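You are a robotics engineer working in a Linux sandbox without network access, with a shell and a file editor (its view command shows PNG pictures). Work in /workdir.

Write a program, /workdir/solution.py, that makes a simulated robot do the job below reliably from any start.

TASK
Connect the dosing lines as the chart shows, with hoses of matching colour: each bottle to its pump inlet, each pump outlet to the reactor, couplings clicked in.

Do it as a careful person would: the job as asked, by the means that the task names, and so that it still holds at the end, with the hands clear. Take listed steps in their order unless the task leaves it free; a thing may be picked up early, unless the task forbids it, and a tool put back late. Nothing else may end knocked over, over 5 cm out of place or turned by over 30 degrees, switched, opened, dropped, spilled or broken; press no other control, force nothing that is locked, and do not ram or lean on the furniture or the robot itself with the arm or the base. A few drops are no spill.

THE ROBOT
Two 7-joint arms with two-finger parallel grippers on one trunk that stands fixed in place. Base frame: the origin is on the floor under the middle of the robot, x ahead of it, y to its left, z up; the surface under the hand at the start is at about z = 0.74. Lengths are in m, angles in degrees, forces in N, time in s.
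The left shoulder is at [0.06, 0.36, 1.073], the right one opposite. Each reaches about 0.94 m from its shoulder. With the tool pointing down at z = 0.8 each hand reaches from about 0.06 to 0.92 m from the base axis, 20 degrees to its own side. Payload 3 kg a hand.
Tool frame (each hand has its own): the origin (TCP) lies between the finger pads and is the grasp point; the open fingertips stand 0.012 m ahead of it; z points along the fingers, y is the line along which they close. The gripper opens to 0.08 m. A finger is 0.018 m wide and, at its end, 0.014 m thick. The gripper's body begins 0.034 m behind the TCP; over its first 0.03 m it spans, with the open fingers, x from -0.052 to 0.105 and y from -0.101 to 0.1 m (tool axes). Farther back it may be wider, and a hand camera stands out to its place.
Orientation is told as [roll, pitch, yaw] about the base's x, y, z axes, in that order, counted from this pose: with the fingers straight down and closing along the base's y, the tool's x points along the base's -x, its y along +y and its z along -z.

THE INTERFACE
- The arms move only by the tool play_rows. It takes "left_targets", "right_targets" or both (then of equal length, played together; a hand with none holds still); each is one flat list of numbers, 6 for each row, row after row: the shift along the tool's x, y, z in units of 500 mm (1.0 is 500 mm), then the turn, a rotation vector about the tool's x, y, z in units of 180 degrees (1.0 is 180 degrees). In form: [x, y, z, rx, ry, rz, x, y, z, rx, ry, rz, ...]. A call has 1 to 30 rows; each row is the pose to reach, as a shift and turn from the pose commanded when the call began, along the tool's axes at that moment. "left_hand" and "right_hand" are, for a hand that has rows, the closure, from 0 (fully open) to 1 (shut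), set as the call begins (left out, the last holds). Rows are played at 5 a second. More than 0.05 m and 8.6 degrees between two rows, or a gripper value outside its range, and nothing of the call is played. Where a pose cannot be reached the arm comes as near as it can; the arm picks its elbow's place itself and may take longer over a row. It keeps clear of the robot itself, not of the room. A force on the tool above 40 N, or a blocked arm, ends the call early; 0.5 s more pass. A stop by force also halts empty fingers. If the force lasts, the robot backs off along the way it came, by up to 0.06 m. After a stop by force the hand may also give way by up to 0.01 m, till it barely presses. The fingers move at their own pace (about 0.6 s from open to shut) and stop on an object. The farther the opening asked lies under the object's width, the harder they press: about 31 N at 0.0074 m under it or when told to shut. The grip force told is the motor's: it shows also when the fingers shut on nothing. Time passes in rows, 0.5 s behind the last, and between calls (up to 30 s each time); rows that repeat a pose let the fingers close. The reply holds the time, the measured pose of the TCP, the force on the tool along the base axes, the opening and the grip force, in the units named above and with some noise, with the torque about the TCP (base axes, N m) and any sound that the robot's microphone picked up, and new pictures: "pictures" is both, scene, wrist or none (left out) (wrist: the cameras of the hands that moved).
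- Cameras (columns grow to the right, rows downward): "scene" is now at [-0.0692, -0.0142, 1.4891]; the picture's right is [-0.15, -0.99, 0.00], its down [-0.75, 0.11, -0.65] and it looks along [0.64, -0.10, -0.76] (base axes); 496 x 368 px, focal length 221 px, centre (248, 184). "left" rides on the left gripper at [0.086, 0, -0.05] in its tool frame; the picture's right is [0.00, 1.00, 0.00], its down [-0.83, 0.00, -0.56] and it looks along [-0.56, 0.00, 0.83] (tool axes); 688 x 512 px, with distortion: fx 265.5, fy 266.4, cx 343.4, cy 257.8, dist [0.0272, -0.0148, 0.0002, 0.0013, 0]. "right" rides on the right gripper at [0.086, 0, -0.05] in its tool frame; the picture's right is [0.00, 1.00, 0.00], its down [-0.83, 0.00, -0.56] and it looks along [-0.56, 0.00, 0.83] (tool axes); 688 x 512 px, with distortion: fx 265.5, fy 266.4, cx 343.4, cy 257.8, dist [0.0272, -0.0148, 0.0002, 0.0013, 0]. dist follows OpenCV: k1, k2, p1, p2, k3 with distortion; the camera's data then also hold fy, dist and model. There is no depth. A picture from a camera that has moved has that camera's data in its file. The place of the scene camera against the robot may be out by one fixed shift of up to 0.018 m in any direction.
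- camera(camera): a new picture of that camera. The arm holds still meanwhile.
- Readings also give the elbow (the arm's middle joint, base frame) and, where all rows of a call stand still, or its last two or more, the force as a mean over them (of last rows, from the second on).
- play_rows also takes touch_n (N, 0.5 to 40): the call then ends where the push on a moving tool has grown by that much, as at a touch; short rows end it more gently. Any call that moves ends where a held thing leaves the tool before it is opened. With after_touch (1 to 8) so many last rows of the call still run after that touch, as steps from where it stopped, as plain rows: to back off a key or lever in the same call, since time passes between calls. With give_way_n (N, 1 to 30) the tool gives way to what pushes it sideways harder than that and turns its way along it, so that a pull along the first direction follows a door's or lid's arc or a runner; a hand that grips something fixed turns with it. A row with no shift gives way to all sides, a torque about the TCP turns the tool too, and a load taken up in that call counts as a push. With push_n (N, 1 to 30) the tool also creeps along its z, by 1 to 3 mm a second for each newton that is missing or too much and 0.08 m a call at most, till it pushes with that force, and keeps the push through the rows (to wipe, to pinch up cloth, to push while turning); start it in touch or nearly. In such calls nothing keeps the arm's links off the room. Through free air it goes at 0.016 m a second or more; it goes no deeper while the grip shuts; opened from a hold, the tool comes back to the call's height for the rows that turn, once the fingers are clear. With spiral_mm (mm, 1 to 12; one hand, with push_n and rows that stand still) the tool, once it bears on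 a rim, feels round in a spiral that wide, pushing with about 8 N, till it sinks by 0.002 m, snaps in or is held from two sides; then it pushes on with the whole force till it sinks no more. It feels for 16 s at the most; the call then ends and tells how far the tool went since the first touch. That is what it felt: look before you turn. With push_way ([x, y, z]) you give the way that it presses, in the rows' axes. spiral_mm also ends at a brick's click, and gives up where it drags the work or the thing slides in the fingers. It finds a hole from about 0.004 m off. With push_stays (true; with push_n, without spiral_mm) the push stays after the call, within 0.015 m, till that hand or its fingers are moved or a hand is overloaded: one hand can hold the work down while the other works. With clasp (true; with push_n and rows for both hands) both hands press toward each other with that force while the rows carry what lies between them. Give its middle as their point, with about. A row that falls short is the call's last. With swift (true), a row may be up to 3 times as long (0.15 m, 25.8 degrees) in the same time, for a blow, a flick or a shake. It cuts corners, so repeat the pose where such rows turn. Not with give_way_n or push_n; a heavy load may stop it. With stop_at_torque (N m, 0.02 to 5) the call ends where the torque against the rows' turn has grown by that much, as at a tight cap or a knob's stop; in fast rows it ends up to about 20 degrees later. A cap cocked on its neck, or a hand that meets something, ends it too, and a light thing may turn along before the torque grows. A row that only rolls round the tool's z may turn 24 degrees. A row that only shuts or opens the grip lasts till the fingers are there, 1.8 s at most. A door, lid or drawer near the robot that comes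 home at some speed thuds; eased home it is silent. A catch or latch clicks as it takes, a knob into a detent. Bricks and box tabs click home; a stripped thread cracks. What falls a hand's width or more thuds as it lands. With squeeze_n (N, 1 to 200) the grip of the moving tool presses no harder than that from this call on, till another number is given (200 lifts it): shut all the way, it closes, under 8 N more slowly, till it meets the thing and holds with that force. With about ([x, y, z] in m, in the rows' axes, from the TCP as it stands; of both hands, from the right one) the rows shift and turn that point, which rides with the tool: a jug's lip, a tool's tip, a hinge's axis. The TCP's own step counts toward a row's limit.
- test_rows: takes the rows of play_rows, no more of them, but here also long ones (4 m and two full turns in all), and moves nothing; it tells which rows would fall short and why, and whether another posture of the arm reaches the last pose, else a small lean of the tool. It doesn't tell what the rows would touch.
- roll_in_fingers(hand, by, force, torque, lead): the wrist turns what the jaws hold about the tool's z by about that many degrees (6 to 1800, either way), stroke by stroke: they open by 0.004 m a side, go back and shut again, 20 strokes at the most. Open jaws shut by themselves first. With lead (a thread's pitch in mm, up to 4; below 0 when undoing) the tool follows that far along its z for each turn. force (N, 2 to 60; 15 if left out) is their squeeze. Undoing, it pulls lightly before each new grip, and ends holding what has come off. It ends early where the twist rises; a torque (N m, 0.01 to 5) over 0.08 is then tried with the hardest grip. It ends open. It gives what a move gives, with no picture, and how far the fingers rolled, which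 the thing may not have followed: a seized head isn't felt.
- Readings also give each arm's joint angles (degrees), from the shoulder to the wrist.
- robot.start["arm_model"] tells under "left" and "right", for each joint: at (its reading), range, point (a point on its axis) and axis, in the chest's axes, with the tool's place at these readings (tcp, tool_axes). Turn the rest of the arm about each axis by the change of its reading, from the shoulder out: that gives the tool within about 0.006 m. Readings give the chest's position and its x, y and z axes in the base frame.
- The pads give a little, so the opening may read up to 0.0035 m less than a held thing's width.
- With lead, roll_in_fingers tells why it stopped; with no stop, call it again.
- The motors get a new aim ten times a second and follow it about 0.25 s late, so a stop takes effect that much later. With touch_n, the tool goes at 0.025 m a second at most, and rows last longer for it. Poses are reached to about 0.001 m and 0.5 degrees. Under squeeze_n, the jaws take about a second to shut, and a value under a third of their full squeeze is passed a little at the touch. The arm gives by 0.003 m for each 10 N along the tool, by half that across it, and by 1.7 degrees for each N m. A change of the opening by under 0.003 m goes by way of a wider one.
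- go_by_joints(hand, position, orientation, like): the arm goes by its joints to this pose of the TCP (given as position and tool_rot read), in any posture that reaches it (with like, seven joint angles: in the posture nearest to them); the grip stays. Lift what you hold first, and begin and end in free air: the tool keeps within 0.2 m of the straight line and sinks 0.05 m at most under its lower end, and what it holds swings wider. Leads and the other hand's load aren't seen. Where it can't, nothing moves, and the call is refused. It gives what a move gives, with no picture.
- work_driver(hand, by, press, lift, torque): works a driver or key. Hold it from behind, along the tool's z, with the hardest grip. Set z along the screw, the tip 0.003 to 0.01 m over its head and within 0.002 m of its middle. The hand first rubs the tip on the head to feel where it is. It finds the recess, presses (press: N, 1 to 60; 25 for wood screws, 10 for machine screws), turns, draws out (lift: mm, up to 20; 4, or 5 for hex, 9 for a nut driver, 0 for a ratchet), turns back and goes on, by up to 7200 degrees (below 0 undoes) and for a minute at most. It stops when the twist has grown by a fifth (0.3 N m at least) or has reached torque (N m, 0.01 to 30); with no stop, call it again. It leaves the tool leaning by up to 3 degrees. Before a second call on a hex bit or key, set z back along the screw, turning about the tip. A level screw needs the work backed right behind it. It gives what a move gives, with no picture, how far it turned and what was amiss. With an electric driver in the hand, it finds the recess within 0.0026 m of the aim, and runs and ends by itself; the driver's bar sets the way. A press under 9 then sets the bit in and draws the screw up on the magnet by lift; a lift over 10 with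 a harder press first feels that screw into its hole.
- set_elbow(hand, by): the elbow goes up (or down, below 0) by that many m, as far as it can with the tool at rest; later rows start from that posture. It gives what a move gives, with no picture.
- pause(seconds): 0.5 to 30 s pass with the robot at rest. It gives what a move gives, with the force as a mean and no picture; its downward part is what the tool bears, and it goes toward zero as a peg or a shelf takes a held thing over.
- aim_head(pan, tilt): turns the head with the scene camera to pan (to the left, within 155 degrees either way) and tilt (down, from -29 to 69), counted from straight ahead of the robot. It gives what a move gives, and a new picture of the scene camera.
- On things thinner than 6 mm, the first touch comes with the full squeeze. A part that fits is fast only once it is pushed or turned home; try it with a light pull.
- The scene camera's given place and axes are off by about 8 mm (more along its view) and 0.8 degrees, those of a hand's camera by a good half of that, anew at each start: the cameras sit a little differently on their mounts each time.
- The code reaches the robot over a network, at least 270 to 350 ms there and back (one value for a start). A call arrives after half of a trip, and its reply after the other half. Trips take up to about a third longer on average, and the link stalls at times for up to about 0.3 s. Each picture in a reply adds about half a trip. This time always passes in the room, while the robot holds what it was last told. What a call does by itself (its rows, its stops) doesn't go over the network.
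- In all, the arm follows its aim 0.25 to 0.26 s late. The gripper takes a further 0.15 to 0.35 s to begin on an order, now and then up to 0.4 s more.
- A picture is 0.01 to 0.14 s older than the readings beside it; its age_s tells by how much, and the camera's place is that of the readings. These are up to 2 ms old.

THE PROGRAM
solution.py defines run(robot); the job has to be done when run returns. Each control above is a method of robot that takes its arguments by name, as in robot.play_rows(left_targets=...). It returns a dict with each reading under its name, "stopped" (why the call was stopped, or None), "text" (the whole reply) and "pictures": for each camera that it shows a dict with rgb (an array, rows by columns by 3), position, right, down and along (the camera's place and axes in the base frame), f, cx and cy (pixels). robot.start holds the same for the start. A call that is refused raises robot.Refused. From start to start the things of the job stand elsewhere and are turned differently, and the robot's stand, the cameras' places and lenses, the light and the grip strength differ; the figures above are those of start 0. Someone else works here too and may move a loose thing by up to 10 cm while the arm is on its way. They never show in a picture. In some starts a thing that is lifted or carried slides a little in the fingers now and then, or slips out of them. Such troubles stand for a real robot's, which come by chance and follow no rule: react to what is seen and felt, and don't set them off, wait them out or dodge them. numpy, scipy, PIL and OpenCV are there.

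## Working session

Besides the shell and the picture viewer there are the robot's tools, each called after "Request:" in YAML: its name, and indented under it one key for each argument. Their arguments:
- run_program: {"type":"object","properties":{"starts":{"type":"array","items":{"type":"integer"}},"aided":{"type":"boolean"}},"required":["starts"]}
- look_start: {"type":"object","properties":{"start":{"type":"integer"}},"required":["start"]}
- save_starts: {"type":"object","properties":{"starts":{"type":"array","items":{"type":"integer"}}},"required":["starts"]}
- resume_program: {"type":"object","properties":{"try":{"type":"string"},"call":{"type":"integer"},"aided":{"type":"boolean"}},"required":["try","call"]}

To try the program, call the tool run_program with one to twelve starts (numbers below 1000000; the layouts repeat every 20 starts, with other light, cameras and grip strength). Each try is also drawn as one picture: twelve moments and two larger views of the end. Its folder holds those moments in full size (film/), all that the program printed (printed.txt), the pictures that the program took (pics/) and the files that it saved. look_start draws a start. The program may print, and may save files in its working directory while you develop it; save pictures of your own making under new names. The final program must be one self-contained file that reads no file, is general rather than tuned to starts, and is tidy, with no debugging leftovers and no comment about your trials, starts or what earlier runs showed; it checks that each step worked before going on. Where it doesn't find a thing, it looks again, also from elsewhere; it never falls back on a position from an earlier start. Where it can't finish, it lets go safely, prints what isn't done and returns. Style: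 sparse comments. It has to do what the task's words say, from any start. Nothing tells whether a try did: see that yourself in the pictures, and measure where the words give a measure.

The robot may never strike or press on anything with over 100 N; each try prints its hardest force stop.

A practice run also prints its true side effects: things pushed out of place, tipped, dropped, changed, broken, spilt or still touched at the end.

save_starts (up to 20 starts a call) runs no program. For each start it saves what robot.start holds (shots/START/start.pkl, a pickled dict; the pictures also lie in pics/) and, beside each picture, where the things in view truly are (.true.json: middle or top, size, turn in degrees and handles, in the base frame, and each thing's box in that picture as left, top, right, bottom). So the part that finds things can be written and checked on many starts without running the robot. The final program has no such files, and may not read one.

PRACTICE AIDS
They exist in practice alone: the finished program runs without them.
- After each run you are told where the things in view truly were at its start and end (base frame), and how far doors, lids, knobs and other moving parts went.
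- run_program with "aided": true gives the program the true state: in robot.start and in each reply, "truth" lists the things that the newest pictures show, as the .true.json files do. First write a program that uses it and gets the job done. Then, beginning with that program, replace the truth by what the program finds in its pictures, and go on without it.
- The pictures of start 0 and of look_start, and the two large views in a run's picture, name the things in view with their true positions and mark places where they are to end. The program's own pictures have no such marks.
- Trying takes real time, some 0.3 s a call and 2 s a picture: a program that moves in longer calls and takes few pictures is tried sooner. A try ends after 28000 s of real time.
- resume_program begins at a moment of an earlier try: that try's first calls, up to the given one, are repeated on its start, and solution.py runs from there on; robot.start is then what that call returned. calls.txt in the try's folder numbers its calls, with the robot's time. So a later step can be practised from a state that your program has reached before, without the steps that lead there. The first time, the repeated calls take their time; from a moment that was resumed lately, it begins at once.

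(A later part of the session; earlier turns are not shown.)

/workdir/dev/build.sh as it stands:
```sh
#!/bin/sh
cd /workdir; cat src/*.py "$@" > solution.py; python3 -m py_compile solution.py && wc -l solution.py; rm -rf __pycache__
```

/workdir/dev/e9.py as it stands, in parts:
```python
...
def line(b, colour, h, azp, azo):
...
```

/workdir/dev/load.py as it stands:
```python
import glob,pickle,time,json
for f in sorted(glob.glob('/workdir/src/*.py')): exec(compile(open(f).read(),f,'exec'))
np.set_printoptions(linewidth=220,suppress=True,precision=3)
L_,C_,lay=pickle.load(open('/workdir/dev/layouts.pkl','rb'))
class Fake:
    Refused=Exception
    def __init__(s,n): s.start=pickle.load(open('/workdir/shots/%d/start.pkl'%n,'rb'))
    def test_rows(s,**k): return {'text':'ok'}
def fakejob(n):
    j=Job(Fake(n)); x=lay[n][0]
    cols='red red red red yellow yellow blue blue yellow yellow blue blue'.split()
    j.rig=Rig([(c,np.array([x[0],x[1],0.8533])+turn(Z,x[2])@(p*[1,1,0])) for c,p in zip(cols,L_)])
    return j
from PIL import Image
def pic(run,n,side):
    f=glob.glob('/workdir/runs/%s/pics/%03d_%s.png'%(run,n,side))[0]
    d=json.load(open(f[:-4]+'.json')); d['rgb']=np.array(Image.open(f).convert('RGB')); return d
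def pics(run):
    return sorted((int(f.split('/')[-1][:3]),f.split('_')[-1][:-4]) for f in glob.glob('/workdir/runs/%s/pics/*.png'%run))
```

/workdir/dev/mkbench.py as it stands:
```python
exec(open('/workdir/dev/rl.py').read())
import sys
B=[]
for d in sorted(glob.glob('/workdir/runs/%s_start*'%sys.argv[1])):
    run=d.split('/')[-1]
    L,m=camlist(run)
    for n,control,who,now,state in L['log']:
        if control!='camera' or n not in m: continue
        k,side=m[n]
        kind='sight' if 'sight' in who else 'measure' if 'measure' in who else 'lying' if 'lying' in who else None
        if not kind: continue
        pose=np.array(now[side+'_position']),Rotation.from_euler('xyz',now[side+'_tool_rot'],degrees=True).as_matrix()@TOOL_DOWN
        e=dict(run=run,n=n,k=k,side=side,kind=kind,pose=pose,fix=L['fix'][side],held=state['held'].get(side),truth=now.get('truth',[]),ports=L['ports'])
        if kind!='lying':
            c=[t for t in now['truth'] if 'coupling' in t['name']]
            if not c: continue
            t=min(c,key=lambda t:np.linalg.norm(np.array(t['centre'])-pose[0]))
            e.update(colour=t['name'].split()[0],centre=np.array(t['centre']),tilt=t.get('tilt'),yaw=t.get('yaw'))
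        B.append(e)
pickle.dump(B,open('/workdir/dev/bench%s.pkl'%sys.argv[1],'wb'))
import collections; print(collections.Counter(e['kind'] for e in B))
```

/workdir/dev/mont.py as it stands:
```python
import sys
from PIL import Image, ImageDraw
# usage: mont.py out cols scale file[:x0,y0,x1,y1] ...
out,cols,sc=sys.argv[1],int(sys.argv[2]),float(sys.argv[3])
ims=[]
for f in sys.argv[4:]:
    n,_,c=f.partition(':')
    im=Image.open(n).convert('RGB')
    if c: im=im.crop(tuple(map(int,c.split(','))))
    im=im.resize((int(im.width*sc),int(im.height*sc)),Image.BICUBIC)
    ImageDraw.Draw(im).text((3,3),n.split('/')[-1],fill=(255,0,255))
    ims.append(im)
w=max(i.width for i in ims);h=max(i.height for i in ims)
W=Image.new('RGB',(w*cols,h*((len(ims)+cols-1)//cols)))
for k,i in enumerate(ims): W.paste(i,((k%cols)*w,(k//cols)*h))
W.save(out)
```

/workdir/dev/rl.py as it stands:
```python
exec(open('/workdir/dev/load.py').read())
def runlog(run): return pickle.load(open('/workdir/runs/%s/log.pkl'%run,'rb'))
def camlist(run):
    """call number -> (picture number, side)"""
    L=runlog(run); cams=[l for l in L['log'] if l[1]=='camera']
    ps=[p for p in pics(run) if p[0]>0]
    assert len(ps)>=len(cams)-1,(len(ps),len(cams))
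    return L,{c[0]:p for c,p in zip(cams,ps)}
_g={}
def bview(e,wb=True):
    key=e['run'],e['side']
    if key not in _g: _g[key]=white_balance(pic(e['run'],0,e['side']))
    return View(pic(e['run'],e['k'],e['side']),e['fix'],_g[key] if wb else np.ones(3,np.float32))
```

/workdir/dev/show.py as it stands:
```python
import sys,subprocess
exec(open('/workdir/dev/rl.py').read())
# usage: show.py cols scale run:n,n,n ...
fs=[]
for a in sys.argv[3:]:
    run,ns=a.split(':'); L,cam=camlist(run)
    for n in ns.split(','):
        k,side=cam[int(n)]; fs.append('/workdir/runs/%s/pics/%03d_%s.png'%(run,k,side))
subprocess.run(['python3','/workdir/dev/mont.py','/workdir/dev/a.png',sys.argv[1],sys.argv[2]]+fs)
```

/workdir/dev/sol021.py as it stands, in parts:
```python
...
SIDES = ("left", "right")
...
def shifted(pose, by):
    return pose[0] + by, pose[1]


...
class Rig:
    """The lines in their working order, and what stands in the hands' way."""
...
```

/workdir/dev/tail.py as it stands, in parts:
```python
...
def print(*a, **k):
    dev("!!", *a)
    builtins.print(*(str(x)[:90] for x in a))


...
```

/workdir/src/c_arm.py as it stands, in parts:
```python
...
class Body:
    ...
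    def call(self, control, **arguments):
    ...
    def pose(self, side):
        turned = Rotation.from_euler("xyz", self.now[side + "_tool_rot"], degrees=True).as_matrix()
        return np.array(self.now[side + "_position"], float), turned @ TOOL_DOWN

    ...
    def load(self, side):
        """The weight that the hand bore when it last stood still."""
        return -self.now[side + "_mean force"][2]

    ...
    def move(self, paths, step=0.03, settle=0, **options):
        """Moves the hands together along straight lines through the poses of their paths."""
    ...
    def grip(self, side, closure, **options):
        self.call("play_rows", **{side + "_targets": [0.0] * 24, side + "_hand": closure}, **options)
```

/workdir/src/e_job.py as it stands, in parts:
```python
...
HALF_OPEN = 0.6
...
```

```bash
cd /workdir && cp solution.py dev/sol023.py; awk '/LINE red line on the left/{c=1} c' runs/023_start5012/dev.txt | grep -E "push_in|leave|held|!!" | cut -c1-190; for s in 5009 99911; do grep -B7 -A1 "no longer" runs/023_start$s/dev.txt | cut -c1-420; done
```

```text
    held #315 left s 0.0254 out 0.0085 slant 43.3  q [0.72] seen 0.0084 42.7
    held #329 right s 0.0269 out 0.0095 slant 43.5  q [0.68] seen 0.0107 43.2
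    held #331 left s 0.0252 out 0.0084 slant 42.9  q [0.73] seen 0.0084 42.7
    held #332 right s 0.0269 out 0.0099 slant 43.2  q [0.62] seen 0.0103 42.9
    held #335 right s 0.0270 out 0.0104 slant 43.1  q [0.7] seen 0.0107 43.0
  #336 677.7 plug/push_in r [0.475 0.059 0.899] q[  97   32  -45  120  140    3 -110] F[0 0 0] g0.0151   
  #337 681.9 push_in/press r [0.476 0.06  0.881] q[  99   35  -46  119  141    5 -110] F[1 2 0] g0.0151 snap SANK [[-0.0003, 0.0005, -0.0066]]
  #338 684.0 plug/leave r [0.476 0.059 0.883] q[  99   35  -46  119  141    5 -110] F[0 0 2] g0.0323   
  #339 685.7 plug/leave r [0.437 0.03  0.928] q[ 113   26  -58  129  144    2 -113] F[0 0 0] g0.0323   
  #340 688.8 plug/leave r [ 0.405 -0.036  1.137] q[  99  -44  -52  141  142   -3 -109] F[0 0 0] g0.0323   
    held #342 left s 0.0251 out 0.0082 slant 42.5  q [0.67] seen 0.0082 42.2
  #343 693.4 plug/push_in l [0.533 0.194 0.898] q[ 116  -33 -105  143   30   21 -107] F[0 0 0] g0.0144   
  #344 698.0 push_in/press l [0.534 0.194 0.877] q[ 118  -37 -109  143   28   18 -109] F[0 0 1] g0.0144 snap SANK [[0.0005, 0.0004, -0.0091]]
  #345 700.1 plug/leave l [0.534 0.194 0.877] q[ 118  -37 -109  143   28   18 -109] F[0 0 0] g0.0316   
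  #346 701.9 plug/leave l [0.53  0.244 0.929] q[ 100  -29  -96  144   28   30 -108] F[ 0 -1  0] g0.0316   
  #347 704.4 plug/leave l [0.526 0.33  1.143] q[  59  -54  -64  149   32   34 -111] F[ 0  0 -1] g0.0316   
LINE yellow line on the left of the pump {'right': 165, 'left': 95} wall 05:10:34
  #186 417.6 go~ l [0.38 0.32 1.13] q[ 15 -41   0 147 -15  78 -71] F[-1  0 -1] g0.0323   
  #187 420.4 go~ r [ 0.38 -0.28  1.13] q[ 18 -39   3 145 -12  79 -66] F[ 0 -1  0] g0.0319   
    pick #189 [([0.334, 0.057], 77), ([0.327, 0.432], 77), ([0.337, 0.068], 36)] ('right', array([0.3359, 0.1188, 0.76  ]), 0.03, 0, -5, array([ 29., -12.,  19., 124.,   4.,  67., -44.]))
  #190 423.8 go~ l [0.45  0.519 1.15 ] q[  12  -29  -29  132  -14   74 -100] F[0 0 0] g0.0323   
  #191 425.8 go~ r [0.382 0.015 1.12 ] q[ 29 -12  19 124   4  68 -43] F[0 0 0] g0.0319   
  #192 428.9 pick/grip_tube r [0.335 0.12  0.881] q[ 37  19  23 126 -12  37 -22] F[-1  0 -1] g0.0278   
!! the hose no longer lies where it was seen
  #194 431.4 go~ l [0.38 0.32 1.13] q[ 16 -41   0 147 -15  79 -70] F[ 0 -1  0] g0.0323   
  #195 434.0 go/rise r [0.334 0.118 1.11 ] q[ 33  -1  27 114   1  67 -30] F[ 1  1 -1] g0.0278   
  #196 436.3 go~ r [ 0.38 -0.28  1.13] q[ 19 -38   2 145 -13  79 -66] F[0 0 0] g0.0278   
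    pick #198 [([0.343, 0.059], 77), ([0.328, 0.433], 77), ([0.338, 0.07], 35)] ('left', array([0.3347, 0.1359, 0.76  ]), 0.045, 15, 185, array([-33., -50.,  58., 132.,  26.,  85.,  99.]))
  #199 440.0 go~ r [ 0.45 -0.35  1.15] q[ 17 -31 -13 137  -7  74 -82] F[0 0 0] g0.0278   
  #200 445.1 go~ l [0.381 0.122 1.12 ] q[-32 -50  58 132  26  85 100] F[-1  0  0] g0.0323   
  #201 448.2 pick/grip_tube l [0.335 0.104 0.875] q[-38 -44  92 150  46  53 104] F[0 0 0] g0.0283   
!! the hose no longer lies where it was seen
  #203 451.2 go/rise l [0.335 0.105 1.11 ] q[-23 -52  56 136  27  86 104] F[0 0 0] g0.0283   
LINE yellow line on the right of the pump {'left': 145, 'right': 55} wall 05:05:26
  #129 278.1 go~ l [0.38  0.316 1.13 ] q[ 16 -41   0 147 -14  78 -71] F[1 0 0] g0.0320   
  #130 282.7 go~ r [ 0.38  -0.283  1.13 ] q[ 18 -39   3 146 -13  79 -67] F[ 0  1 -1] g0.0318   
    pick #132 [([0.278, -0.06], 30), ([0.35, 0.09], 78), ([0.341, 0.468], 78), ([0.278, -0.369], 70), ([0.348, 0.099], 30)] ('left', array([ 0.2805, -0.1542,  0.757 ]), 0.06, 0, 3, array([ 30.,  -9.,  22., 121.,   4.,  67., -41.]))
  #133 286.2 go~ r [ 0.45  -0.555  1.15 ] q[  12  -27  -33  130  -15   74 -104] F[0 0 1] g0.0318   
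  #134 288.3 go~ l [ 0.363 -0.05   1.117] q[ 30  -9  22 121   4  67 -41] F[-1 -1  1] g0.0320   
  #135 291.6 pick/grip_tube l [ 0.281 -0.154  0.878] q[ 41  21  26 125 -15  37 -15] F[-1  1  0] g0.0280   
!! the hose no longer lies where it was seen
  #137 294.7 go/rise l [ 0.28  -0.155  1.109] q[ 36   1  31 112   0  67 -25] F[1 0 1] g0.0280   
```

```bash
cd /workdir && python3 dev/show.py 3 0.75 023_start5009:193,202 023_start99911:136 022_start1:$(grep -B1 "no longer" runs/022_start1/dev.txt | head -1 | awk '{print substr($1,2)+1}') 022_start2:$(grep -B1 "no longer" runs/022_start2/dev.txt | head -1 | awk '{print substr($1,2)+1}') 022_start10:$(grep -B1 "no longer" runs/022_start10/dev.txt | head -1 | awk '{print substr($1,2)+1}'); cat dev/x2.py | head -30
```

```text
def fresh_run(job):
    body = job.body
    side = "left"
    job.go("right", job.aside("right", -0.3), UPRIGHT)
    for az in (90, 270):
        start = np.array([0.4, -0.2, 1.13]), axes(az, 0)
        q = UPRIGHT[None].astype(float)
        for p in between((np.array([.45, .35, 1.15]), axes(90, 0)), (start[0], axes(90, 0)), 8):
            q = body.arms[side].toward(q, p, 3)[0]
        q = q[0] + np.array([0, 0, 0, 0, 0, 0, 1]) * (0 if az == 90 else -180)
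        dev(q)
        job.go(side, start, q)
        for lean in ((0, 15) if az == 90 else (0, -15)):
            for x in (0.28, 0.31, 0.34):
                for y in (-0.25, -0.3, -0.34):
                    g = np.array([x, y, 0.76]), axes(az, lean)
                    path = [shifted(g, 0.3 * Z + 0.6 * (0.41 - x) * X), shifted(g, -0.12 * g[1][:, 2]), g, shifted(g, 0.1 * Z), shifted(g, 0.31 * Z + 0.5 * (0.41 - x) * X - 0.05 * heading(az))]
                    dev(az, lean, x, y, body.reaches(side, path))
        g = np.array([0.29 if az == 90 else 0.34, -0.3, 0.80]), axes(az, 0)
        job.tried(body.move, {side: [shifted(g, 0.26 * Z + 0.05 * X), shifted(g, 0.08 * Z), g]})
        job.tried(body.move, {side: [shifted(g, 0.08 * Z), shifted(g, 0.3 * Z + 0.05 * X)]})
```

View /workdir/dev/a.png

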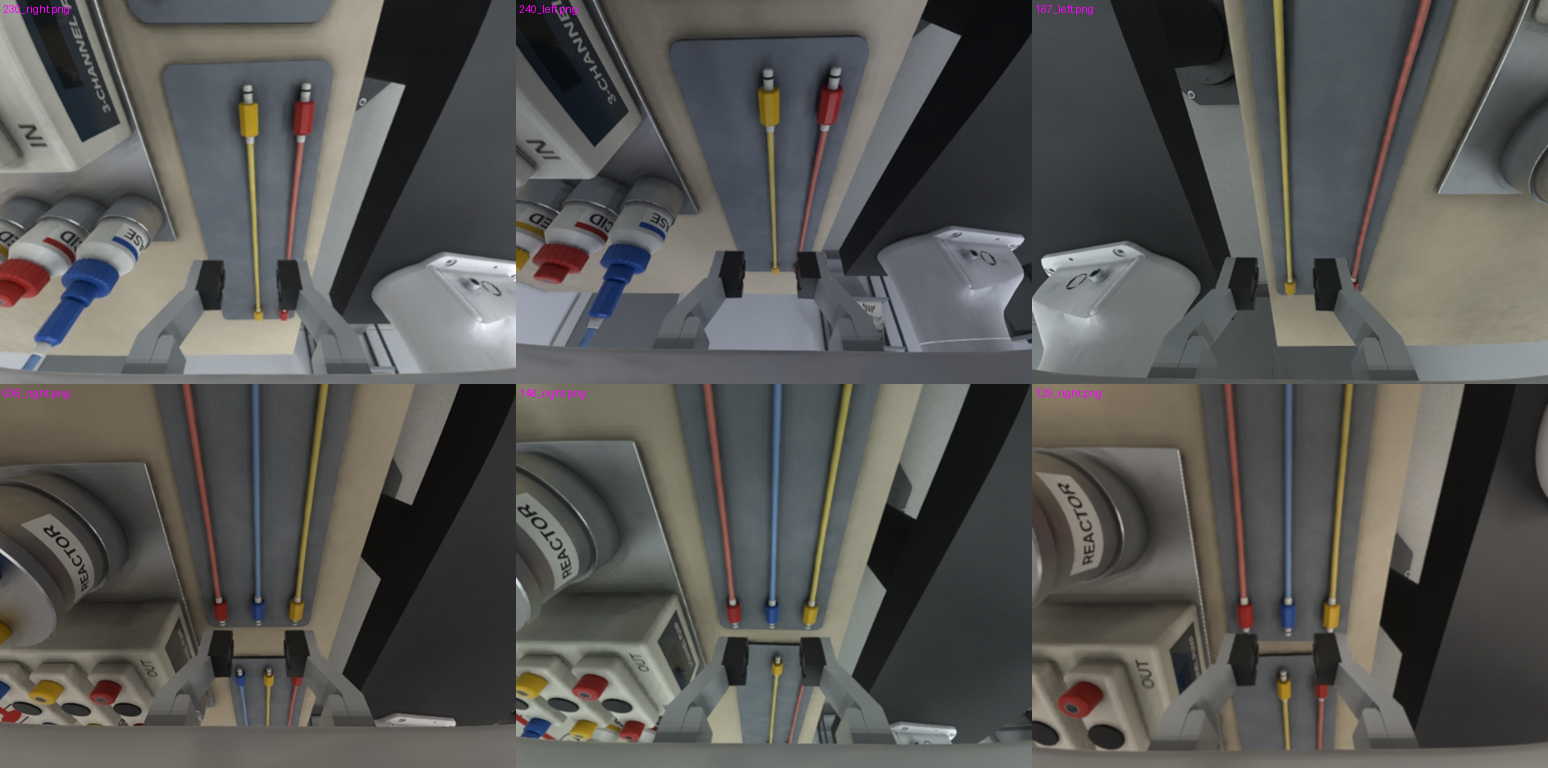

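```bash
cd /workdir && cat > dev/x4.py <<'E'


RESUME = ("023_start5012", 337)


def resumed_run(job):
    body, side = job.body, "right"

    def tell(tag):
        body.call("camera", camera=side)
        p = body.pose(side)[0]
        builtins.print(tag, p, body.now[side + "_contact_force"], [(t["centre"], t["tilt"], t["foot_top_z"]) for t in body.now["truth"] if t["name"] == "red coupling"])

    tell("after click")
    for force in (10, 18):
        r = body.call("play_rows", **{side + "_targets": [0.0] * 48}, push_n=force, push_way=(-Z @ body.pose(side)[1]).tolist())
        builtins.print(r["text"][-900:])
        tell("push %d" % force)
    body.move({side: [shifted(body.pose(side), 0.002 * Z)]}, settle=3)
    tell("pull 2")
    body.move({side: [shifted(body.pose(side), 0.002 * Z)]}, settle=3)
    tell("pull 4")
    body.grip(side, HALF_OPEN)
    tell("open")
E
sh dev/build.sh dev/tail.py dev/x4.py
```

```text
1196 solution.py
```

Request:
resume_program:
  try: "023_start5012"
  call: 337
  aided: true

```text
start 5012: the program crashed; ended at 699 s after 0 calls; force stops 1, the hardest at 40 N; side effects: dp red hose0 a is still touched; dp red hose0 b is still touched; dp red hose0 is still touched; dp red hose1 is still touched; picture: runs/024_start5012/film.png
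truly, at the start (base frame, m): red hose middle [0.303, 0.247, 0.75]; red coupling middle [0.3, 0.427, 0.754], turned 135.0 degrees; red coupling middle [0.305, 0.067, 0.754], turned 133.0 degrees; yellow hose middle [0.35, 0.248, 0.75]; yellow coupling middle [0.347, 0.428, 0.754], turned 135.0 degrees; yellow coupling middle [0.352, 0.068, 0.754], turned 133.0 degrees; blue hose middle [0.397, 0.248, 0.75]; blue coupling middle [0.394, 0.428, 0.754], turned 135.0 degrees; blue coupling middle [0.399, 0.068, 0.754], turned 133.0 degrees; yellow hose middle [0.3, -0.209, 0.75]; yellow coupling middle [0.296, -0.029, 0.754], turned 136.0 degrees; yellow coupling middle [0.305, -0.389, 0.754], turned 134.0 degrees; blue hose middle [0.347, -0.208, 0.75]; blue coupling middle [0.343, -0.028, 0.754], turned 136.0 degrees; blue coupling middle [0.352, -0.388, 0.754], turned 134.0 degrees; red hose middle [0.394, -0.207, 0.75]
truly, at the end (base frame, m): red hose middle [0.506, 0.119, 1.0]; red coupling middle [0.531, 0.226, 0.99], turned -88.0 degrees; red coupling middle [0.484, 0.065, 0.859], turned -121.0 degrees; yellow hose middle [0.583, 0.106, 0.949]; yellow coupling middle [0.539, 0.065, 0.859], turned 31.0 degrees; yellow coupling middle [0.597, 0.185, 0.86], turned 91.0 degrees; blue hose middle [0.553, -0.068, 0.946]; blue coupling middle [0.593, -0.025, 0.859], turned -54.0 degrees; blue coupling middle [0.506, -0.151, 0.859], turned -92.0 degrees; yellow hose middle [0.538, -0.051, 0.956]; yellow coupling middle [0.539, -0.025, 0.859], turned -35.0 degrees; blue hose middle [0.551, 0.166, 0.857]; blue coupling middle [0.429, 0.216, 0.76], turned -56.0 degrees; blue coupling middle [0.593, 0.065, 0.859], turned -156.0 degrees; red hose middle [0.536, -0.091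, 0.943]; red coupling middle [0.485, -0.025, 0.859], turned -51.0 degrees
Traceback (most recent call last):
  File "solution.py", line 1165, in run
    job = Job(robot) if fresh else _resumed(robot)
                                   ~~~~~~~~^^^^^^^
  File "solution.py", line 1151, in _resumed
    job = Job(robot)
  File "solution.py", line 584, in __init__
    self.body = Body(robot)
                ~~~~^^^^^^^
  File "solution.py", line 422, in __init__
    self.gains = {side: white_balance(robot.start["pictures"][side]) for side in SIDES}
                        ~~~~~~~~~~~~~^^^^^^^^^^^^^^^^^^^^^^^^^^^^^^^
  File "solution.py", line 124, in white_balance
    rgb = np.asarray(picture["rgb"])[::3, ::3].reshape(-1, 3)
                     ~~~~~~~^^^^^^^
KeyError: 'rgb'
```

```bash
cd /workdir && cat > dev/t43.py <<'E'
exec(open('/workdir/dev/rl.py').read())
import sys,collections
R=[]
for d in sorted(glob.glob('/workdir/runs/02[12]_start*')+glob.glob('/workdir/runs/019_start*')):
    run=d.split('/')[-1]; L=runlog(run); log=L['log']
    for i,(n,control,who,now,state) in enumerate(log):
        if control=='play_rows' and ('press' in who or 'push_in' in who) and 'snap' in str(now.get('heard')) and 'snap' not in str(log[i-1][3].get('heard')) or (control=='play_rows' and 'press' in who and 'snap' in str(now.get('heard'))):
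            prev=log[i-1][3]
            s=max(SIDES,key=lambda s:prev[s+'_position'][2]-now[s+'_position'][2])
            p=np.array(now[s+'_position'])
            def near(now):
                c=[t for t in now['truth'] if 'coupling' in t['name'] and np.linalg.norm(np.array(t['centre'])-p)<0.03]
                return (c[0]['centre'][2],c[0]['tilt']) if c else None
            seq=[near(l[3]) for l in log[i:]]
            seq=[x for x in seq if x]
            if seq: R.append((run,n,s,seq[0],seq[min(1,len(seq)-1)],seq[min(3,len(seq)-1)],seq[-1],[v for k,v in now.items() if 'since the first' in k and s in k]))
print(len(R),collections.Counter((r[3][0],r[6][0]) for r in R))
print(collections.Counter(r[6][1] for r in R))
for r in R:
    if r[3][0]>0.8605 or r[6][0]>0.8605 or r[6][1]>3: print(r)
E
python3 dev/t43.py
```

```text
344 Counter({(0.859, 0.859): 221, (0.86, 0.86): 71, (0.861, 0.86): 9, (0.859, 0.86): 5, (0.861, 0.861): 5, (0.859, 0.889): 3, (0.861, 0.863): 3, (0.854, 0.863): 2, (0.863, 0.863): 2, (0.862, 0.863): 2, (0.864, 0.862): 1, (0.862, 0.862): 1, (0.872, 0.88): 1, (0.864, 0.861): 1, (0.873, 0.861): 1, (0.863, 0.861): 1, (0.873, 0.88): 1, (0.86, 0.861): 1, (0.867, 0.895): 1, (0.855, 0.859): 1, (0.86, 0.859): 1, (0.989, 0.989): 1, (0.851, 0.863): 1, (0.843, 0.863): 1, (0.864, 0.863): 1, (0.863, 0.862): 1, (0.859, 0.874): 1, (0.862, 0.86): 1, (0.859, 0.888): 1, (0.862, 0.857): 1, (0.861, 0.857): 1})
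Counter({1: 177, 0: 106, 2: 39, 73: 12, 3: 4, 40: 2, 5: 1, 4: 1, 96: 1, 97: 1})
('019_start14', 246, 'left', (0.864, 6), (0.882, 4), (0.862, 3), (0.862, 2), [[0.0012, 0.0052, -0.0108]])
('019_start14', 248, 'left', (0.862, 4), (0.862, 3), (0.862, 3), (0.862, 2), [[-0.0002, -0.0007, -0.003]])
('019_start4', 189, 'left', (0.861, 3), (0.86, 2), (0.86, 2), (0.86, 1), [[0.0011, 0.0012, -0.0067]])
('019_start5', 192, 'left', (0.861, 4), (0.86, 2), (0.86, 2), (0.86, 2), [[0.0027, 0.0022, -0.0071]])
('019_start6', 194, 'left', (0.861, 3), (0.86, 1), (0.86, 1), (0.86, 1), [[0.0038, 0.0012, -0.0068]])
('019_start8', 71, 'left', (0.861, 2), (0.86, 1), (0.86, 1), (0.86, 0), [[0.0027, -0.0018, -0.0079]])
('021_start14', 337, 'left', (0.861, 3), (0.881, 2), (0.904, 2), (0.86, 2), [[-0.0006, -0.0011, -0.0075]])
('021_start23', 128, 'left', (0.872, 6), (0.878, 6), (0.906, 5), (0.88, 5), [[0.0038, 0.0033, -0.0019]])
('021_start23', 133, 'left', (0.861, 5), (0.861, 2), (0.861, 2), (0.861, 1), [[0.0033, 0.0018, -0.0123]])
('021_start24', 180, 'left', (0.864, 5), (0.881, 5), (0.861, 3), (0.861, 1), [[-0.0006, 0.0042, -0.0104]])
('021_start24', 182, 'left', (0.861, 5), (0.861, 3), (0.861, 3), (0.861, 1), [[0.0, 0.0001, -0.0038]])
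('021_start31', 127, 'left', (0.861, 4), (0.86, 2), (0.86, 2), (0.861, 1), [[-0.0007, 0.004, -0.0124]])
('021_start33', 181, 'left', (0.873, 8), (0.879, 8), (0.908, 6), (0.861, 1), [[-0.006, 0.0038, -0.0028]])
('021_start33', 186, 'left', (0.863, 5), (0.883, 5), (0.861, 3), (0.861, 1), [[0.0, 0.0044, -0.0107]])
('021_start33', 188, 'left', (0.861, 5), (0.861, 3), (0.861, 3), (0.861, 1), [[0.0008, -0.0004, -0.0022]])
('021_start37', 191, 'left', (0.861, 2), (0.86, 1), (0.86, 1), (0.86, 1), [[0.0039, -0.001, -0.0054]])
('021_start39', 128, 'left', (0.873, 8), (0.881, 8), (0.91, 7), (0.88, 4), [[-0.0029, 0.003, -0.0042]])
('021_start39', 245, 'left', (0.86, 4), (0.86, 3), (0.86, 3), (0.861, 2), [[-0.0003, 0.0004, -0.0062]])
('022_start0', 86, 'left', (0.861, 3), (0.86, 2), (0.86, 2), (0.86, 1), [[0.0001, -0.0008, -0.0084]])
('022_start1', 196, 'right', (0.867, 34), (0.855, 91), (0.895, 85), (0.895, 96), [[-0.0068, -0.0007, -0.0043]])
('022_start1', 202, 'right', (0.86, 92), (0.86, 92), (0.859, 97), (0.859, 97), [[-0.0027, 0.0019, -0.0018]])
('022_start1', 203, 'left', (0.989, 2), (0.989, 2), (0.989, 2), (0.989, 3), [[0.0, -0.0002, -0.0085]])
('022_start1', 529, 'right', (0.859, 1), (0.859, 1), (0.859, 1), (0.889, 1), [[-0.0002, 0.0, -0.006]])
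('022_start1', 536, 'left', (0.851, 34), (0.843, 34), (0.882, 33), (0.863, 73), [[-0.0011, -0.0121, -0.0138]])
('022_start1', 537, 'left', (0.843, 34), (0.883, 34), (0.854, 37), (0.863, 73), [[0.0016, -0.006, -0.008]])
('022_start1', 542, 'left', (0.854, 37), (0.854, 37), (0.881, 36), (0.863, 73), [[-0.0014, -0.01, -0.0099]])
('022_start1', 543, 'left', (0.854, 37), (0.879, 37), (0.864, 38), (0.863, 73), [[0.0002, 0.0003, -0.0001]])
('022_start1', 548, 'left', (0.864, 38), (0.863, 39), (0.905, 22), (0.863, 73), [[-0.0028, 0.0035, 0.0004]])
('022_start1', 549, 'left', (0.863, 39), (0.879, 38), (0.905, 22), (0.863, 73), [[-0.0004, 0.0005, -0.0004]])
('022_start1', 582, 'right', (0.859, 0), (0.859, 0), (0.859, 0), (0.889, 1), [[-0.0005, 0.0002, -0.0088]])
('022_start1', 589, 'left', (0.862, 75), (0.862, 76), (0.861, 72), (0.863, 73), [[-0.0019, 0.0079, -0.0219]])
('022_start1', 590, 'left', (0.862, 76), (0.88, 68), (0.861, 72), (0.863, 73), [[0.0001, 0.0001, -0.0001]])
('022_start1', 595, 'left', (0.861, 72), (0.861, 72), (0.883, 69), (0.863, 73), [[-0.0043, -0.0054, -0.0031]])
('022_start1', 596, 'left', (0.861, 72), (0.88, 72), (0.863, 70), (0.863, 73), [[-0.0004, -0.0002, -0.0001]])
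('022_start1', 601, 'left', (0.863, 70), (0.861, 84), (0.863, 73), (0.863, 73), [[-0.0008, 0.0052, 0.0005]])
('022_start1', 602, 'left', (0.861, 84), (0.886, 84), (0.863, 73), (0.863, 73), [[0.0001, 0.0025, -0.0062]])
('022_start10', 358, 'left', (0.863, 2), (0.862, 1), (0.862, 1), (0.862, 1), [[0.0004, -0.0049, -0.0046]])
('022_start16', 95, 'left', (0.861, 1), (0.86, 1), (0.86, 1), (0.86, 1), [[-0.0038, 0.0001, -0.0056]])
('022_start17', 287, 'left', (0.859, 1), (0.859, 1), (0.859, 1), (0.874, 2), [[0.0004, -0.0004, -0.0066]])
('022_start2', 108, 'left', (0.861, 4), (0.86, 2), (0.86, 2), (0.86, 0), [[-0.0014, 0.0023, -0.0122]])
('022_start3', 289, 'right', (0.859, 1), (0.859, 1), (0.859, 1), (0.889, 1), [[-0.0002, 0.0001, -0.0059]])
('022_start5', 70, 'left', (0.861, 3), (0.861, 2), (0.861, 2), (0.861, 1), [[0.0025, 0.0028, -0.0062]])
('022_start5', 239, 'left', (0.862, 3), (0.86, 3), (0.86, 2), (0.86, 1), [[0.0024, 0.0013, -0.0061]])
('022_start7', 181, 'left', (0.859, 1), (0.859, 1), (0.859, 1), (0.888, 1), [[-0.0003, 0.0001, -0.0086]])
('022_start7', 188, 'right', (0.862, 64), (0.861, 67), (0.857, 40), (0.857, 40), [[0.0008, -0.0067, -0.0057]])
('022_start7', 189, 'right', (0.861, 67), (0.884, 66), (0.857, 40), (0.857, 40), [[-0.0001, -0.0003, -0.0007]])
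```

```bash
cd /workdir && cat > dev/t44.py <<'E'
exec(open('/workdir/dev/rl.py').read())
import sys,collections
R=collections.defaultdict(list)
for d in sorted(glob.glob('/workdir/runs/%s_start*'%sys.argv[1])):
    run=d.split('/')[-1]; L=runlog(run); log=L['log']; rig=Rig(L['ports'])
    for i,(n,control,who,now,state) in enumerate(log):
        if control=='play_rows' and 'press' in who and 'press' not in log[i-1][2] and log[i-2][1]=='camera':
            prev=log[i-1][3]
            s=max(SIDES,key=lambda s:prev[s+'_position'][2]-now[s+'_position'][2])
            p=np.array(prev[s+'_position'])
            c=[t for t in prev['truth'] if 'coupling' in t['name'] and np.linalg.norm(np.array(t['centre'])-p)<0.03]
            if not c: continue
            c=c[0]; line=min(rig.lines,key=lambda l:np.linalg.norm(l.ports[s]-p)); port=line.ports[s]
            fin=[t['centre'] for l in log[i:] for t in l[3]['truth'] if t['name']==c['name'] and np.linalg.norm(np.array(t['centre'])-port-0.007*Z)<0.008]
            if not fin: continue
            trav=[v for k,v in now.items() if 'since the first' in k and s in k]
            key=(line.colour,line.outer,'pump' if s==line.inner else 'outer')
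            R[key].append(np.r_[1000*(np.array(c['centre'])-port)[:2],1000*(np.array(fin[-1])-port)[:2],c['tilt'],1000*np.array(trav[0][:2])])
            if np.linalg.norm(trav[0][:2])>0.003: print(run,n,key,R[key][-1].round(1),prev[s+'_contact_force'],state['azimuth'][s])
for k,v in sorted(R.items()):
    v=np.array(v); print(k,len(v),'aim',v[:,:2].mean(0).round(1),v[:,:2].std(0).round(1),'port',v[:,2:4].mean(0).round(1),v[:,2:4].std(0).round(1),'tilt',v[:,4].mean().round(1),v[:,4].max(),'travel',np.linalg.norm(v[:,5:],axis=1).mean().round(1))
E
python3 dev/t44.py 021
```

```text
021_start1 232 ('yellow', 'left', 'pump') [ 3.  -0.2 -1.  -0.2  2.  -5.1 -0.4] [1.0, -0.6, 0.3] 165
021_start14 70 ('blue', 'left', 'outer') [-0.7  2.2  0.3  0.2  2.   2.4 -3.2] [-0.3, 0.2, -0.4] 95
021_start14 227 ('yellow', 'right', 'pump') [ 1.6 -0.6 -0.4  0.4  3.  -3.3  0.6] [-0.2, -0.1, 1.3] 165
021_start23 128 ('blue', 'left', 'outer') [-2.3  2.   0.7  0.   2.   3.8  3.3] [0.4, -0.9, -0.1] 95
021_start23 133 ('blue', 'left', 'outer') [-1.3  0.   0.7  0.   5.   3.3  1.8] [-0.6, 0.6, 0.6] 95
021_start24 180 ('yellow', 'left', 'outer') [ 1.9 -1.5 -0.1  0.5  2.  -0.6  4.2] [0.6, -0.1, 0.2] 95
021_start27 126 ('blue', 'right', 'outer') [-1.  -1.3 -1.  -0.3  3.   3.1 -1.4] [-0.1, 0.7, -0.1] 85
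021_start27 179 ('yellow', 'left', 'outer') [-1.2 -2.5 -1.2  0.5  2.   0.4  3.7] [0.5, 0.0, -0.5] 95
021_start27 236 ('yellow', 'right', 'pump') [ 1.3 -1.1 -0.7 -0.1  1.  -2.8  1.5] [-0.1, 0.5, 0.3] 165
021_start27 346 ('red', 'right', 'pump') [ 1.3  0.3 -0.7  0.3  0.  -3.1 -0.6] [-0.3, 0.7, 0.1] 165
021_start27 353 ('red', 'right', 'outer') [-0.3  2.3 -0.3 -0.7  3.   0.7 -3.9] [-0.8, -0.8, 0.1] 95
021_start31 127 ('blue', 'left', 'outer') [ 1.3 -2.1 -0.7 -0.1  2.  -0.7  4. ] [0.1, 0.1, -0.2] 95
021_start31 174 ('yellow', 'right', 'pump') [ 0.9 -1.6 -0.1  0.4  3.  -2.6  2.7] [0.1, 0.6, 0.4] 145
021_start31 229 ('yellow', 'left', 'pump') [ 1.9  1.4 -0.1  0.4  2.  -4.2 -1. ] [-0.4, -0.1, -0.2] 165
021_start33 181 ('yellow', 'left', 'outer') [ 0.4 -2.9 -0.6  0.1  2.  -6.   3.8] [-0.4, 0.2, -0.3] 95
021_start33 186 ('yellow', 'left', 'outer') [ 0.4 -2.9 -0.6  0.1  6.   0.   4.4] [0.5, -0.2, -0.1] 95
021_start35 64 ('blue', 'left', 'pump') [ 1.8  1.4 -0.2 -0.6  2.  -2.7 -2.6] [0.0, 0.2, 0.8] 155
021_start35 340 ('red', 'right', 'outer') [-0.   2.1 -1.  -0.9  2.  -0.9 -3. ] [0.1, -0.9, -0.2] 95
021_start36 227 ('yellow', 'right', 'pump') [ 1.1 -1.8  0.1  0.2  2.  -2.9  2.5] [0.7, -0.9, 0.1] 160
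021_start37 120 ('blue', 'right', 'pump') [ 2.7 -1.3 -0.3  0.7  3.  -2.8  2.8] [0.4, -0.1, 0.7] 160
021_start37 191 ('yellow', 'left', 'outer') [-1.3  0.7 -0.3 -0.3  1.   3.9 -1. ] [-0.5, 0.4, 0.6] 95
021_start37 237 ('yellow', 'right', 'pump') [ 1.7 -1.3 -0.3 -0.3  2.  -3.3 -0.1] [-0.3, 0.5, -0.2] 165
021_start39 128 ('blue', 'left', 'outer') [-1.  -3.5 -0.  -0.5  3.  -2.9  3. ] [0.4, -0.8, -0.5] 95
021_start39 181 ('yellow', 'right', 'pump') [ 1.7 -1.4 -0.3 -0.4  3.  -3.4  2.2] [-0.6, 0.2, -0.7] 145
('blue', 'left', 'outer') 14 aim [-0.7 -0.5] [1.1 1.6] port [-0.1  0.1] [0.4 0.4] tilt 2.0 5.0 travel 2.2
('blue', 'left', 'pump') 12 aim [-0.6  0.3] [1.1 1.1] port [-0.  -0.1] [0.6 0.4] tilt 0.8 2.0 travel 0.8
('blue', 'right', 'outer') 12 aim [-0.4 -0.7] [0.8 0.8] port [-0.3 -0.4] [0.6 0.4] tilt 0.8 3.0 travel 0.8
('blue', 'right', 'pump') 12 aim [ 0.2 -0.4] [1.3 0.6] port [-0.1  0.1] [0.5 0.5] tilt 1.8 3.0 travel 0.9
('red', 'left', 'outer') 6 aim [-0.2  0.6] [0.2 1.1] port [ 0.1 -0.3] [0.8 0.3] tilt 0.8 2.0 travel 0.6
('red', 'left', 'pump') 5 aim [0.8 0.5] [0.9 0.7] port [0.  0.1] [0.9 0.3] tilt 2.6 3.0 travel 1.2
('red', 'right', 'outer') 7 aim [-0.5  0.8] [0.6 1.7] port [-0.4 -0.5] [0.5 0.5] tilt 1.9 3.0 travel 1.7
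('red', 'right', 'pump') 8 aim [0.2 0. ] [0.9 0.5] port [-0.3  0. ] [0.2 0.3] tilt 0.8 2.0 travel 1.3
('yellow', 'left', 'outer') 13 aim [ 0.1 -1. ] [1.1 1.5] port [-0.   0.1] [0.7 0.3] tilt 2.2 6.0 travel 2.5
('yellow', 'left', 'pump') 12 aim [0.1 0.2] [1.2 0.6] port [-0.1 -0.1] [0.6 0.3] tilt 0.9 3.0 travel 1.2
('yellow', 'right', 'outer') 12 aim [0.1 0. ] [0.9 1.3] port [-0.1 -0.5] [0.8 0.3] tilt 1.0 2.0 travel 0.8
('yellow', 'right', 'pump') 12 aim [ 1.  -1.2] [1.  0.6] port [-0.2 -0.1] [0.4 0.3] tilt 2.2 3.0 travel 2.2
```

```bash
cd /workdir && awk '/LINE yellow line on the right/{c=1} /LINE red/{c=0} c' runs/022_start7/dev.txt | head -30 | cut -c1-330; echo; awk '/LINE red line on the left/{c=1} c' runs/022_start3/dev.txt | head -28 | cut -c1-330;  grep -B6 -A3 "passed its limit" runs/022_start3/dev.txt | cut -c1-250 | head -14
```

```text
LINE yellow line on the right of the pump {'left': 165, 'right': 95} wall 04:09:34
  #319 670.0 go~ l [0.38  0.098 1.13 ] q[ 23 -20  19 129  -5  80 -49] F[0 0 0] g0.0323   
  #320 674.7 go~ r [ 0.38  -0.502  1.13 ] q[ -4 -42 -11 149 -23  71 -95] F[1 1 1] g0.0317   
    pick #322 [([0.301, -0.583], 69)] ('left', array([ 0.2914, -0.4508,  0.757 ]), 0.1, -15, -172, array([  47.,   36.,   28.,   68.,  -12.,   65., -195.]))
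  #323 680.6 go~ r [ 0.45  -0.851  1.15 ] q[ -42   12  -10   91    2   77 -143] F[1 0 0] g0.0317   
  #324 685.1 go~ l [ 0.367 -0.346  1.117] q[  45   37   30   68  -14   66 -195] F[ 0  0 -1] g0.0323   
  #325 688.8 pick/grip_tube l [ 0.314 -0.423  0.954] q[  39   74   72   56  -68   70 -175] F[0 1 0] g0.0287   
!! the left hand fell short
  #326 691.4 rise l [ 0.315 -0.421  1.112] q[  58   67   67   22  -58   88 -188] F[ 1  0 -1] g0.0287   
  #327 695.8 go~ l [0.38  0.098 1.13 ] q[ 23 -20  19 129  -5  80 -49] F[1 0 0] g0.0287   
  #328 698.5 go~ r [ 0.38  -0.502  1.13 ] q[ -4 -42 -11 149 -23  71 -95] F[1 0 0] g0.0317   
    pick #330 [([0.301, -0.583], 69)] ('left', array([ 0.2919, -0.4509,  0.757 ]), 0.1, -15, -173, array([  44.,   37.,   32.,   68.,  -15.,   66., -195.]))
  #331 705.6 go~ r [ 0.451 -0.85   1.15 ] q[ -42   12  -10   91    2   77 -143] F[0 0 0] g0.0317   
  #332 710.1 go~ l [ 0.367 -0.347  1.117] q[  44   37   32   68  -15   66 -195] F[-1  0  0] g0.0287   
  #333 714.4 pick/grip_tube l [ 0.315 -0.426  0.947] q[  38   81   83   55  -80   75 -175] F[0 0 0] g0.0287   
!! the left hand fell short
  #334 716.6 rise l [ 0.314 -0.424  1.1  ] q[  55   71   83   26  -73   89 -186] F[0 0 0] g0.0287   
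  #335 721.1 go~ l [0.38  0.097 1.13 ] q[ 22 -21  20 129  -5  80 -49] F[ 0  0 -1] g0.0287   
  #336 724.5 go~ r [ 0.38  -0.503  1.13 ] q[ -4 -42 -11 149 -23  71 -95] F[0 0 1] g0.0317   
    pick #338 [([0.301, -0.583], 69)] ('left', array([ 0.2917, -0.4507,  0.757 ]), 0.1, -15, -174, array([  44.,   37.,   32.,   68.,  -15.,   66., -196.]))
  #339 730.6 go~ r [ 0.45  -0.852  1.15 ] q[ -43   12  -10   91    2   77 -143] F[0 0 0] g0.0317   
  #340 735.2 go~ l [ 0.367 -0.346  1.117] q[  44   37   33   68  -16   66 -195] F[0 0 0] g0.0287   
  #341 739.4 pick/grip_tube l [ 0.312 -0.426  0.947] q[  38   86   92   55  -89   79 -176] F[ 0 -1  1] g0.0287   
!! the left hand fell short
  #342 741.9 rise l [ 0.313 -0.423  1.103] q[  56   74   93   23  -84   92 -188] F[ 0 -1  0] g0.0287   
  #343 746.6 go~ l [0.38  0.097 1.13 ] q[ 22 -21  20 129  -4  80 -49] F[ 0 -1  0] g0.0287   
  #344 749.4 go~ r [ 0.38  -0.502  1.13 ] q[ -4 -42 -11 148 -23  71 -94] F[0 1 0] g0.0317   
    pick #346 [([0.301, -0.582], 69)] ('left', array([ 0.292 , -0.4507,  0.757 ]), 0.1, -15, -173, array([  47.,   36.,   28.,   68.,  -12.,   65., -196.]))
  #347 755.7 go~ r [ 0.45  -0.852  1.15 ] q[ -43   12  -10   91    2   77 -143] F[ 0 -1 -1] g0.0317   
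  #348 760.2 go~ l [ 0.367 -0.347  1.117] q[  44   37   32   68  -15   66 -195] F[1 0 0] g0.0287   

LINE red line on the left of the pump {'right': 140, 'left': 95} wall 04:16:16
  #501 936.0 go~ l [0.38  0.308 1.13 ] q[ 17 -40   1 147 -14  78 -70] F[ 0  0 -1] g0.0316   
  #502 939.0 go~ r [ 0.38  -0.292  1.13 ] q[ 18 -39   2 146 -13  79 -68] F[ 0 -1  1] g0.0321   
    pick #504 [([0.406, -0.409], 77), ([0.377, -0.036], 77)] ('right', array([ 0.3954, -0.3177,  0.757 ]), 0.06, 0, -2, array([ 22., -33.,   1., 144.,   1.,  69., -70.]))
  #505 941.5 go~ r [ 0.404 -0.214  1.117] q[ 22 -33   1 144   0  69 -70] F[0 0 0] g0.0321   
  #506 944.5 pick/grip_tube r [ 0.396 -0.319  0.877] q[ 16 -12 -10 167  -5  25 -82] F[0 0 0] g0.0284   
  #508 947.7 pick/grip_tube r [ 0.396 -0.313  0.764] q[ 11  16   0 163  12   1 -95] F[-1 -1  9] g0.0283   
  #509 949.0 pick/grip_tube r [ 0.396 -0.313  0.764] q[ 11  16   0 163  12   1 -95] F[ 0 -1  2] g0.0284  TOUCH 
  #510 950.1 pick/grip_tube r [ 0.396 -0.313  0.765] q[ 12  16   0 164  12   1 -95] F[0 0 0] g0.0284   
  #511 953.3 pick/grip_tube r [ 0.396 -0.313  0.765] q[ 12  16   0 164  12   1 -95] F[-1  0  0] g0.0002   
  #512 955.5 pick/grip_tube r [ 0.396 -0.313  0.765] q[ 12  16   0 164  12   1 -95] F[-1 -1  1] g0.0318   
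!! the fingers missed the tube
  #513 956.6 go~ l [0.38  0.308 1.13 ] q[ 17 -40   1 147 -14  78 -70] F[0 0 0] g0.0316   
  #514 959.9 rise r [ 0.394 -0.314  1.109] q[ 18 -41  -8 150  -6  70 -81] F[ 0  0 -2] g0.0318   
  #515 961.2 go~ r [ 0.381 -0.293  1.13 ] q[ 17 -39   2 146 -13  79 -68] F[0 0 0] g0.0318   
    pick #517 [([0.404, -0.408], 77), ([0.378, -0.036], 77)] ('right', array([ 0.3956, -0.3173,  0.757 ]), 0.06, 0, -4, array([ 22., -33.,   1., 144.,   1.,  69., -69.]))
  #518 963.9 go~ r [ 0.404 -0.213  1.117] q[ 23 -33   0 144   0  69 -68] F[ 0 -1 -1] g0.0318   
  #519 966.9 pick/grip_tube r [ 0.396 -0.318  0.877] q[ 16 -12 -11 167  -5  24 -80] F[ 0 -1  0] g0.0280   
  #521 970.3 pick/grip_tube r [ 0.396 -0.316  0.764] q[ 11  16  -1 164  12   0 -93] F[0 0 1] g0.0280   
  #522 971.6 pick/grip_tube r [ 0.396 -0.316  0.764] q[ 11  16   0 164  12   0 -93] F[1 0 0] g0.0280  TOUCH 
  #523 972.7 pick/grip_tube r [ 0.396 -0.316  0.765] q[ 11  16  -1 164  12   1 -93] F[ 1  0 -1] g0.0280   
  #524 975.9 pick/grip_tube r [ 0.396 -0.316  0.765] q[ 11  16  -1 164  12   1 -92] F[0 0 0] g0.0000   
  #525 977.9 pick/grip_tube r [ 0.396 -0.316  0.765] q[ 11  16  -1 164  12   0 -92] F[-1  0  2] g0.0318   
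!! the fingers missed the tube
  #526 979.0 go~ l [0.38  0.308 1.13 ] q[ 17 -40   1 147 -14  78 -70] F[0 0 0] g0.0316   
  #527 982.2 rise r [ 0.396 -0.318  1.11 ] q[ 17 -40  -8 150  -6  70 -78] F[1 0 0] g0.0316   
  #528 983.5 go~ r [ 0.38  -0.292  1.13 ] q[ 16 -40   3 146 -13  78 -68] F[0 0 0] g0.0316   
    pick #530 [([0.406, -0.409], 77), ([0.378, -0.036], 77)] ('left', array([ 0.3961, -0.317 ,  0.757 ]), 0.06, 0, -171, array([  17.,   30.,   55.,   83.,  -25.,   79., -193.]))
  #594 1118.8 rise l [ 0.409 -0.318  1.111] q[  48   56   43   34  -35   97 -203] F[ 0  0 -1] g0.0323   
  #595 1123.0 go~ l [0.38  0.308 1.131] q[ 17 -40   1 147 -14  78 -69] F[0 0 0] g0.0323   
  #596 1125.7 go~ r [ 0.38  -0.292  1.13 ] q[ 18 -40   2 146 -13  78 -68] F[0 0 0] g0.0322   
    pick #598 [([0.394, -0.408], 77), ([0.378, -0.037], 77)] ('right', array([ 0.4067, -0.3171,  0.757 ]), 0.06, 0, -9, array([ 21., -32.,   2., 143.,   1.,  69., -64.]))
  #599 1128.4 go~ r [ 0.406 -0.214  1.116] q[ 22 -32   1 143   0  69 -64] F[ 0 -1  1] g0.0322   
  #600 1131.5 pick/grip_tube r [ 0.408 -0.316  0.877] q[ 16 -10 -10 165  -4  24 -76] F[1 1 0] g0.0280   
  #602 1134.8 pick/grip_tube r [ 0.408 -0.317  0.768] q[ 11  16  -2 162  11   2 -88] F[0 0 0] g0.0308  stopped in row 10 (right hand): the force on the tool passed its limit at 40 N (the readings are from after the stop); the commanded pose is now th
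!! stopped in row 10 (right hand): the force on the tool passed its limit at 40 N (the readings are from after the stop); the commanded pose is now the measured one
  #603 1136.4 connect/put_down l [0.38  0.308 1.131] q[ 17 -40   1 147 -14  79 -69] F[0 0 0] g0.0323   
  #604 1138.3 connect/put_down r [ 0.408 -0.317  0.768] q[ 11  16  -1 162  11   2 -88] F[0 0 0] g0.0320   
  #605 1141.7 rise r [ 0.409 -0.317  1.13 ] q[ 16 -38  -8 145  -5  73 -75] F[-1  0  0] g0.0321   
```

```bash
cd /workdir && nproc && python3 dev/mkbench.py 022 && python3 dev/mkbench.py 021 && cat > dev/t45.py <<'E'
exec(open('/workdir/dev/rl.py').read())
import collections
B=pickle.load(open('/workdir/dev/bench022.pkl','rb'))
S=[e for e in B if e['kind']=='sight' and e['centre'][2]>0.95 and np.linalg.norm(e['centre']-e['pose'][0])<0.25]
print(len(S),np.histogram([e['tilt'] for e in S],[0,3,6,10,15,20,30,45,60,90,180]))
for run in sorted({e['run'] for e in S}): print(run,[(e['n'],e['tilt']) for e in S if e['run']==run and e['tilt']>9])
B=pickle.load(open('/workdir/dev/bench021.pkl','rb'))
S=[e for e in B if e['kind']=='sight' and e['centre'][2]>0.95 and np.linalg.norm(e['centre']-e['pose'][0])<0.25]
print(len(S),np.histogram([e['tilt'] for e in S],[0,1,2,3,4,6,10,15,20,30,45,60,90,180]))
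E
python3 dev/t45.py
```

```text
2
Counter({'sight': 704, 'lying': 613, 'measure': 487})
Counter({'measure': 438, 'sight': 434, 'lying': 222})
531 (array([272,  83,   3,   0,   3,   2,  86,  70,  12,   0]), array([  0,   3,   6,  10,  15,  20,  30,  45,  60,  90, 180]))
022_start0 []
022_start1 [(166, 32), (168, 32), (170, 32), (179, 20), (181, 18), (183, 19), (185, 19), (219, 59), (220, 59), (222, 59), (224, 59), (226, 61), (227, 61), (232, 59), (233, 59), (235, 59), (237, 59), (238, 59), (243, 59), (244, 59), (246, 59), (248, 59), (249, 59), (254, 59), (255, 59), (257, 59), (259, 59), (260, 59), (265, 59), (266, 59), (268, 59), (270, 59), (271, 59), (512, 37), (514, 36), (516, 36), (518, 36), (566, 36), (568, 36), (570, 36), (572, 36), (619, 43), (620, 43), (622, 43), (624, 45), (625, 44), (630, 42), (631, 42), (633, 42), (634, 42), (636, 45), (637, 44), (642, 42), (643, 42), (645, 42), (646, 42), (648, 44), (650, 43), (652, 43)]
022_start10 [(70, 32), (71, 32), (73, 32), (75, 32)]
022_start15 []
022_start16 []
022_start17 [(309, 33), (310, 33), (312, 33), (313, 33), (337, 30), (339, 30), (341, 30), (350, 34), (351, 34), (353, 34), (355, 33), (356, 33), (361, 33), (362, 33), (364, 33), (366, 33), (368, 33), (370, 33), (403, 33), (404, 33), (411, 33), (413, 33), (415, 33), (446, 33), (447, 33), (449, 33), (450, 33), (455, 33), (456, 33), (461, 33), (462, 33), (464, 33), (466, 33), (467, 33), (472, 33), (473, 33), (475, 33), (476, 33)]
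022_start18 []
022_start2 []
022_start3 [(311, 35), (313, 35), (315, 35), (317, 35), (332, 32), (333, 28), (361, 32), (363, 32), (365, 33), (375, 59), (376, 59), (378, 59), (380, 60), (381, 60), (386, 58), (387, 58), (389, 58), (391, 62), (392, 61), (397, 58), (398, 58), (400, 58), (402, 62), (403, 61), (408, 58), (409, 58), (411, 58), (413, 62), (414, 61), (419, 58), (420, 58), (422, 58), (424, 62), (425, 61)]
022_start4 [(71, 32), (72, 32), (74, 32), (75, 32), (79, 34), (80, 33), (85, 32), (87, 32), (89, 32)]
022_start5 []
022_start7 [(165, 46), (167, 46), (169, 46), (208, 45), (209, 45), (211, 45), (213, 47), (214, 47), (219, 45), (220, 45), (222, 45), (224, 47), (225, 47), (230, 45), (231, 45), (233, 45), (235, 48), (236, 48), (241, 45), (242, 45), (244, 45), (245, 45), (247, 48), (248, 48), (253, 46), (254, 46), (256, 46), (258, 47), (259, 47)]
367 (array([134,  55,  94,  76,   8,   0,   0,   0,   0,   0,   0,   0,   0]), array([  0,   1,   2,   3,   4,   6,  10,  15,  20,  30,  45,  60,  90, 180]))
```

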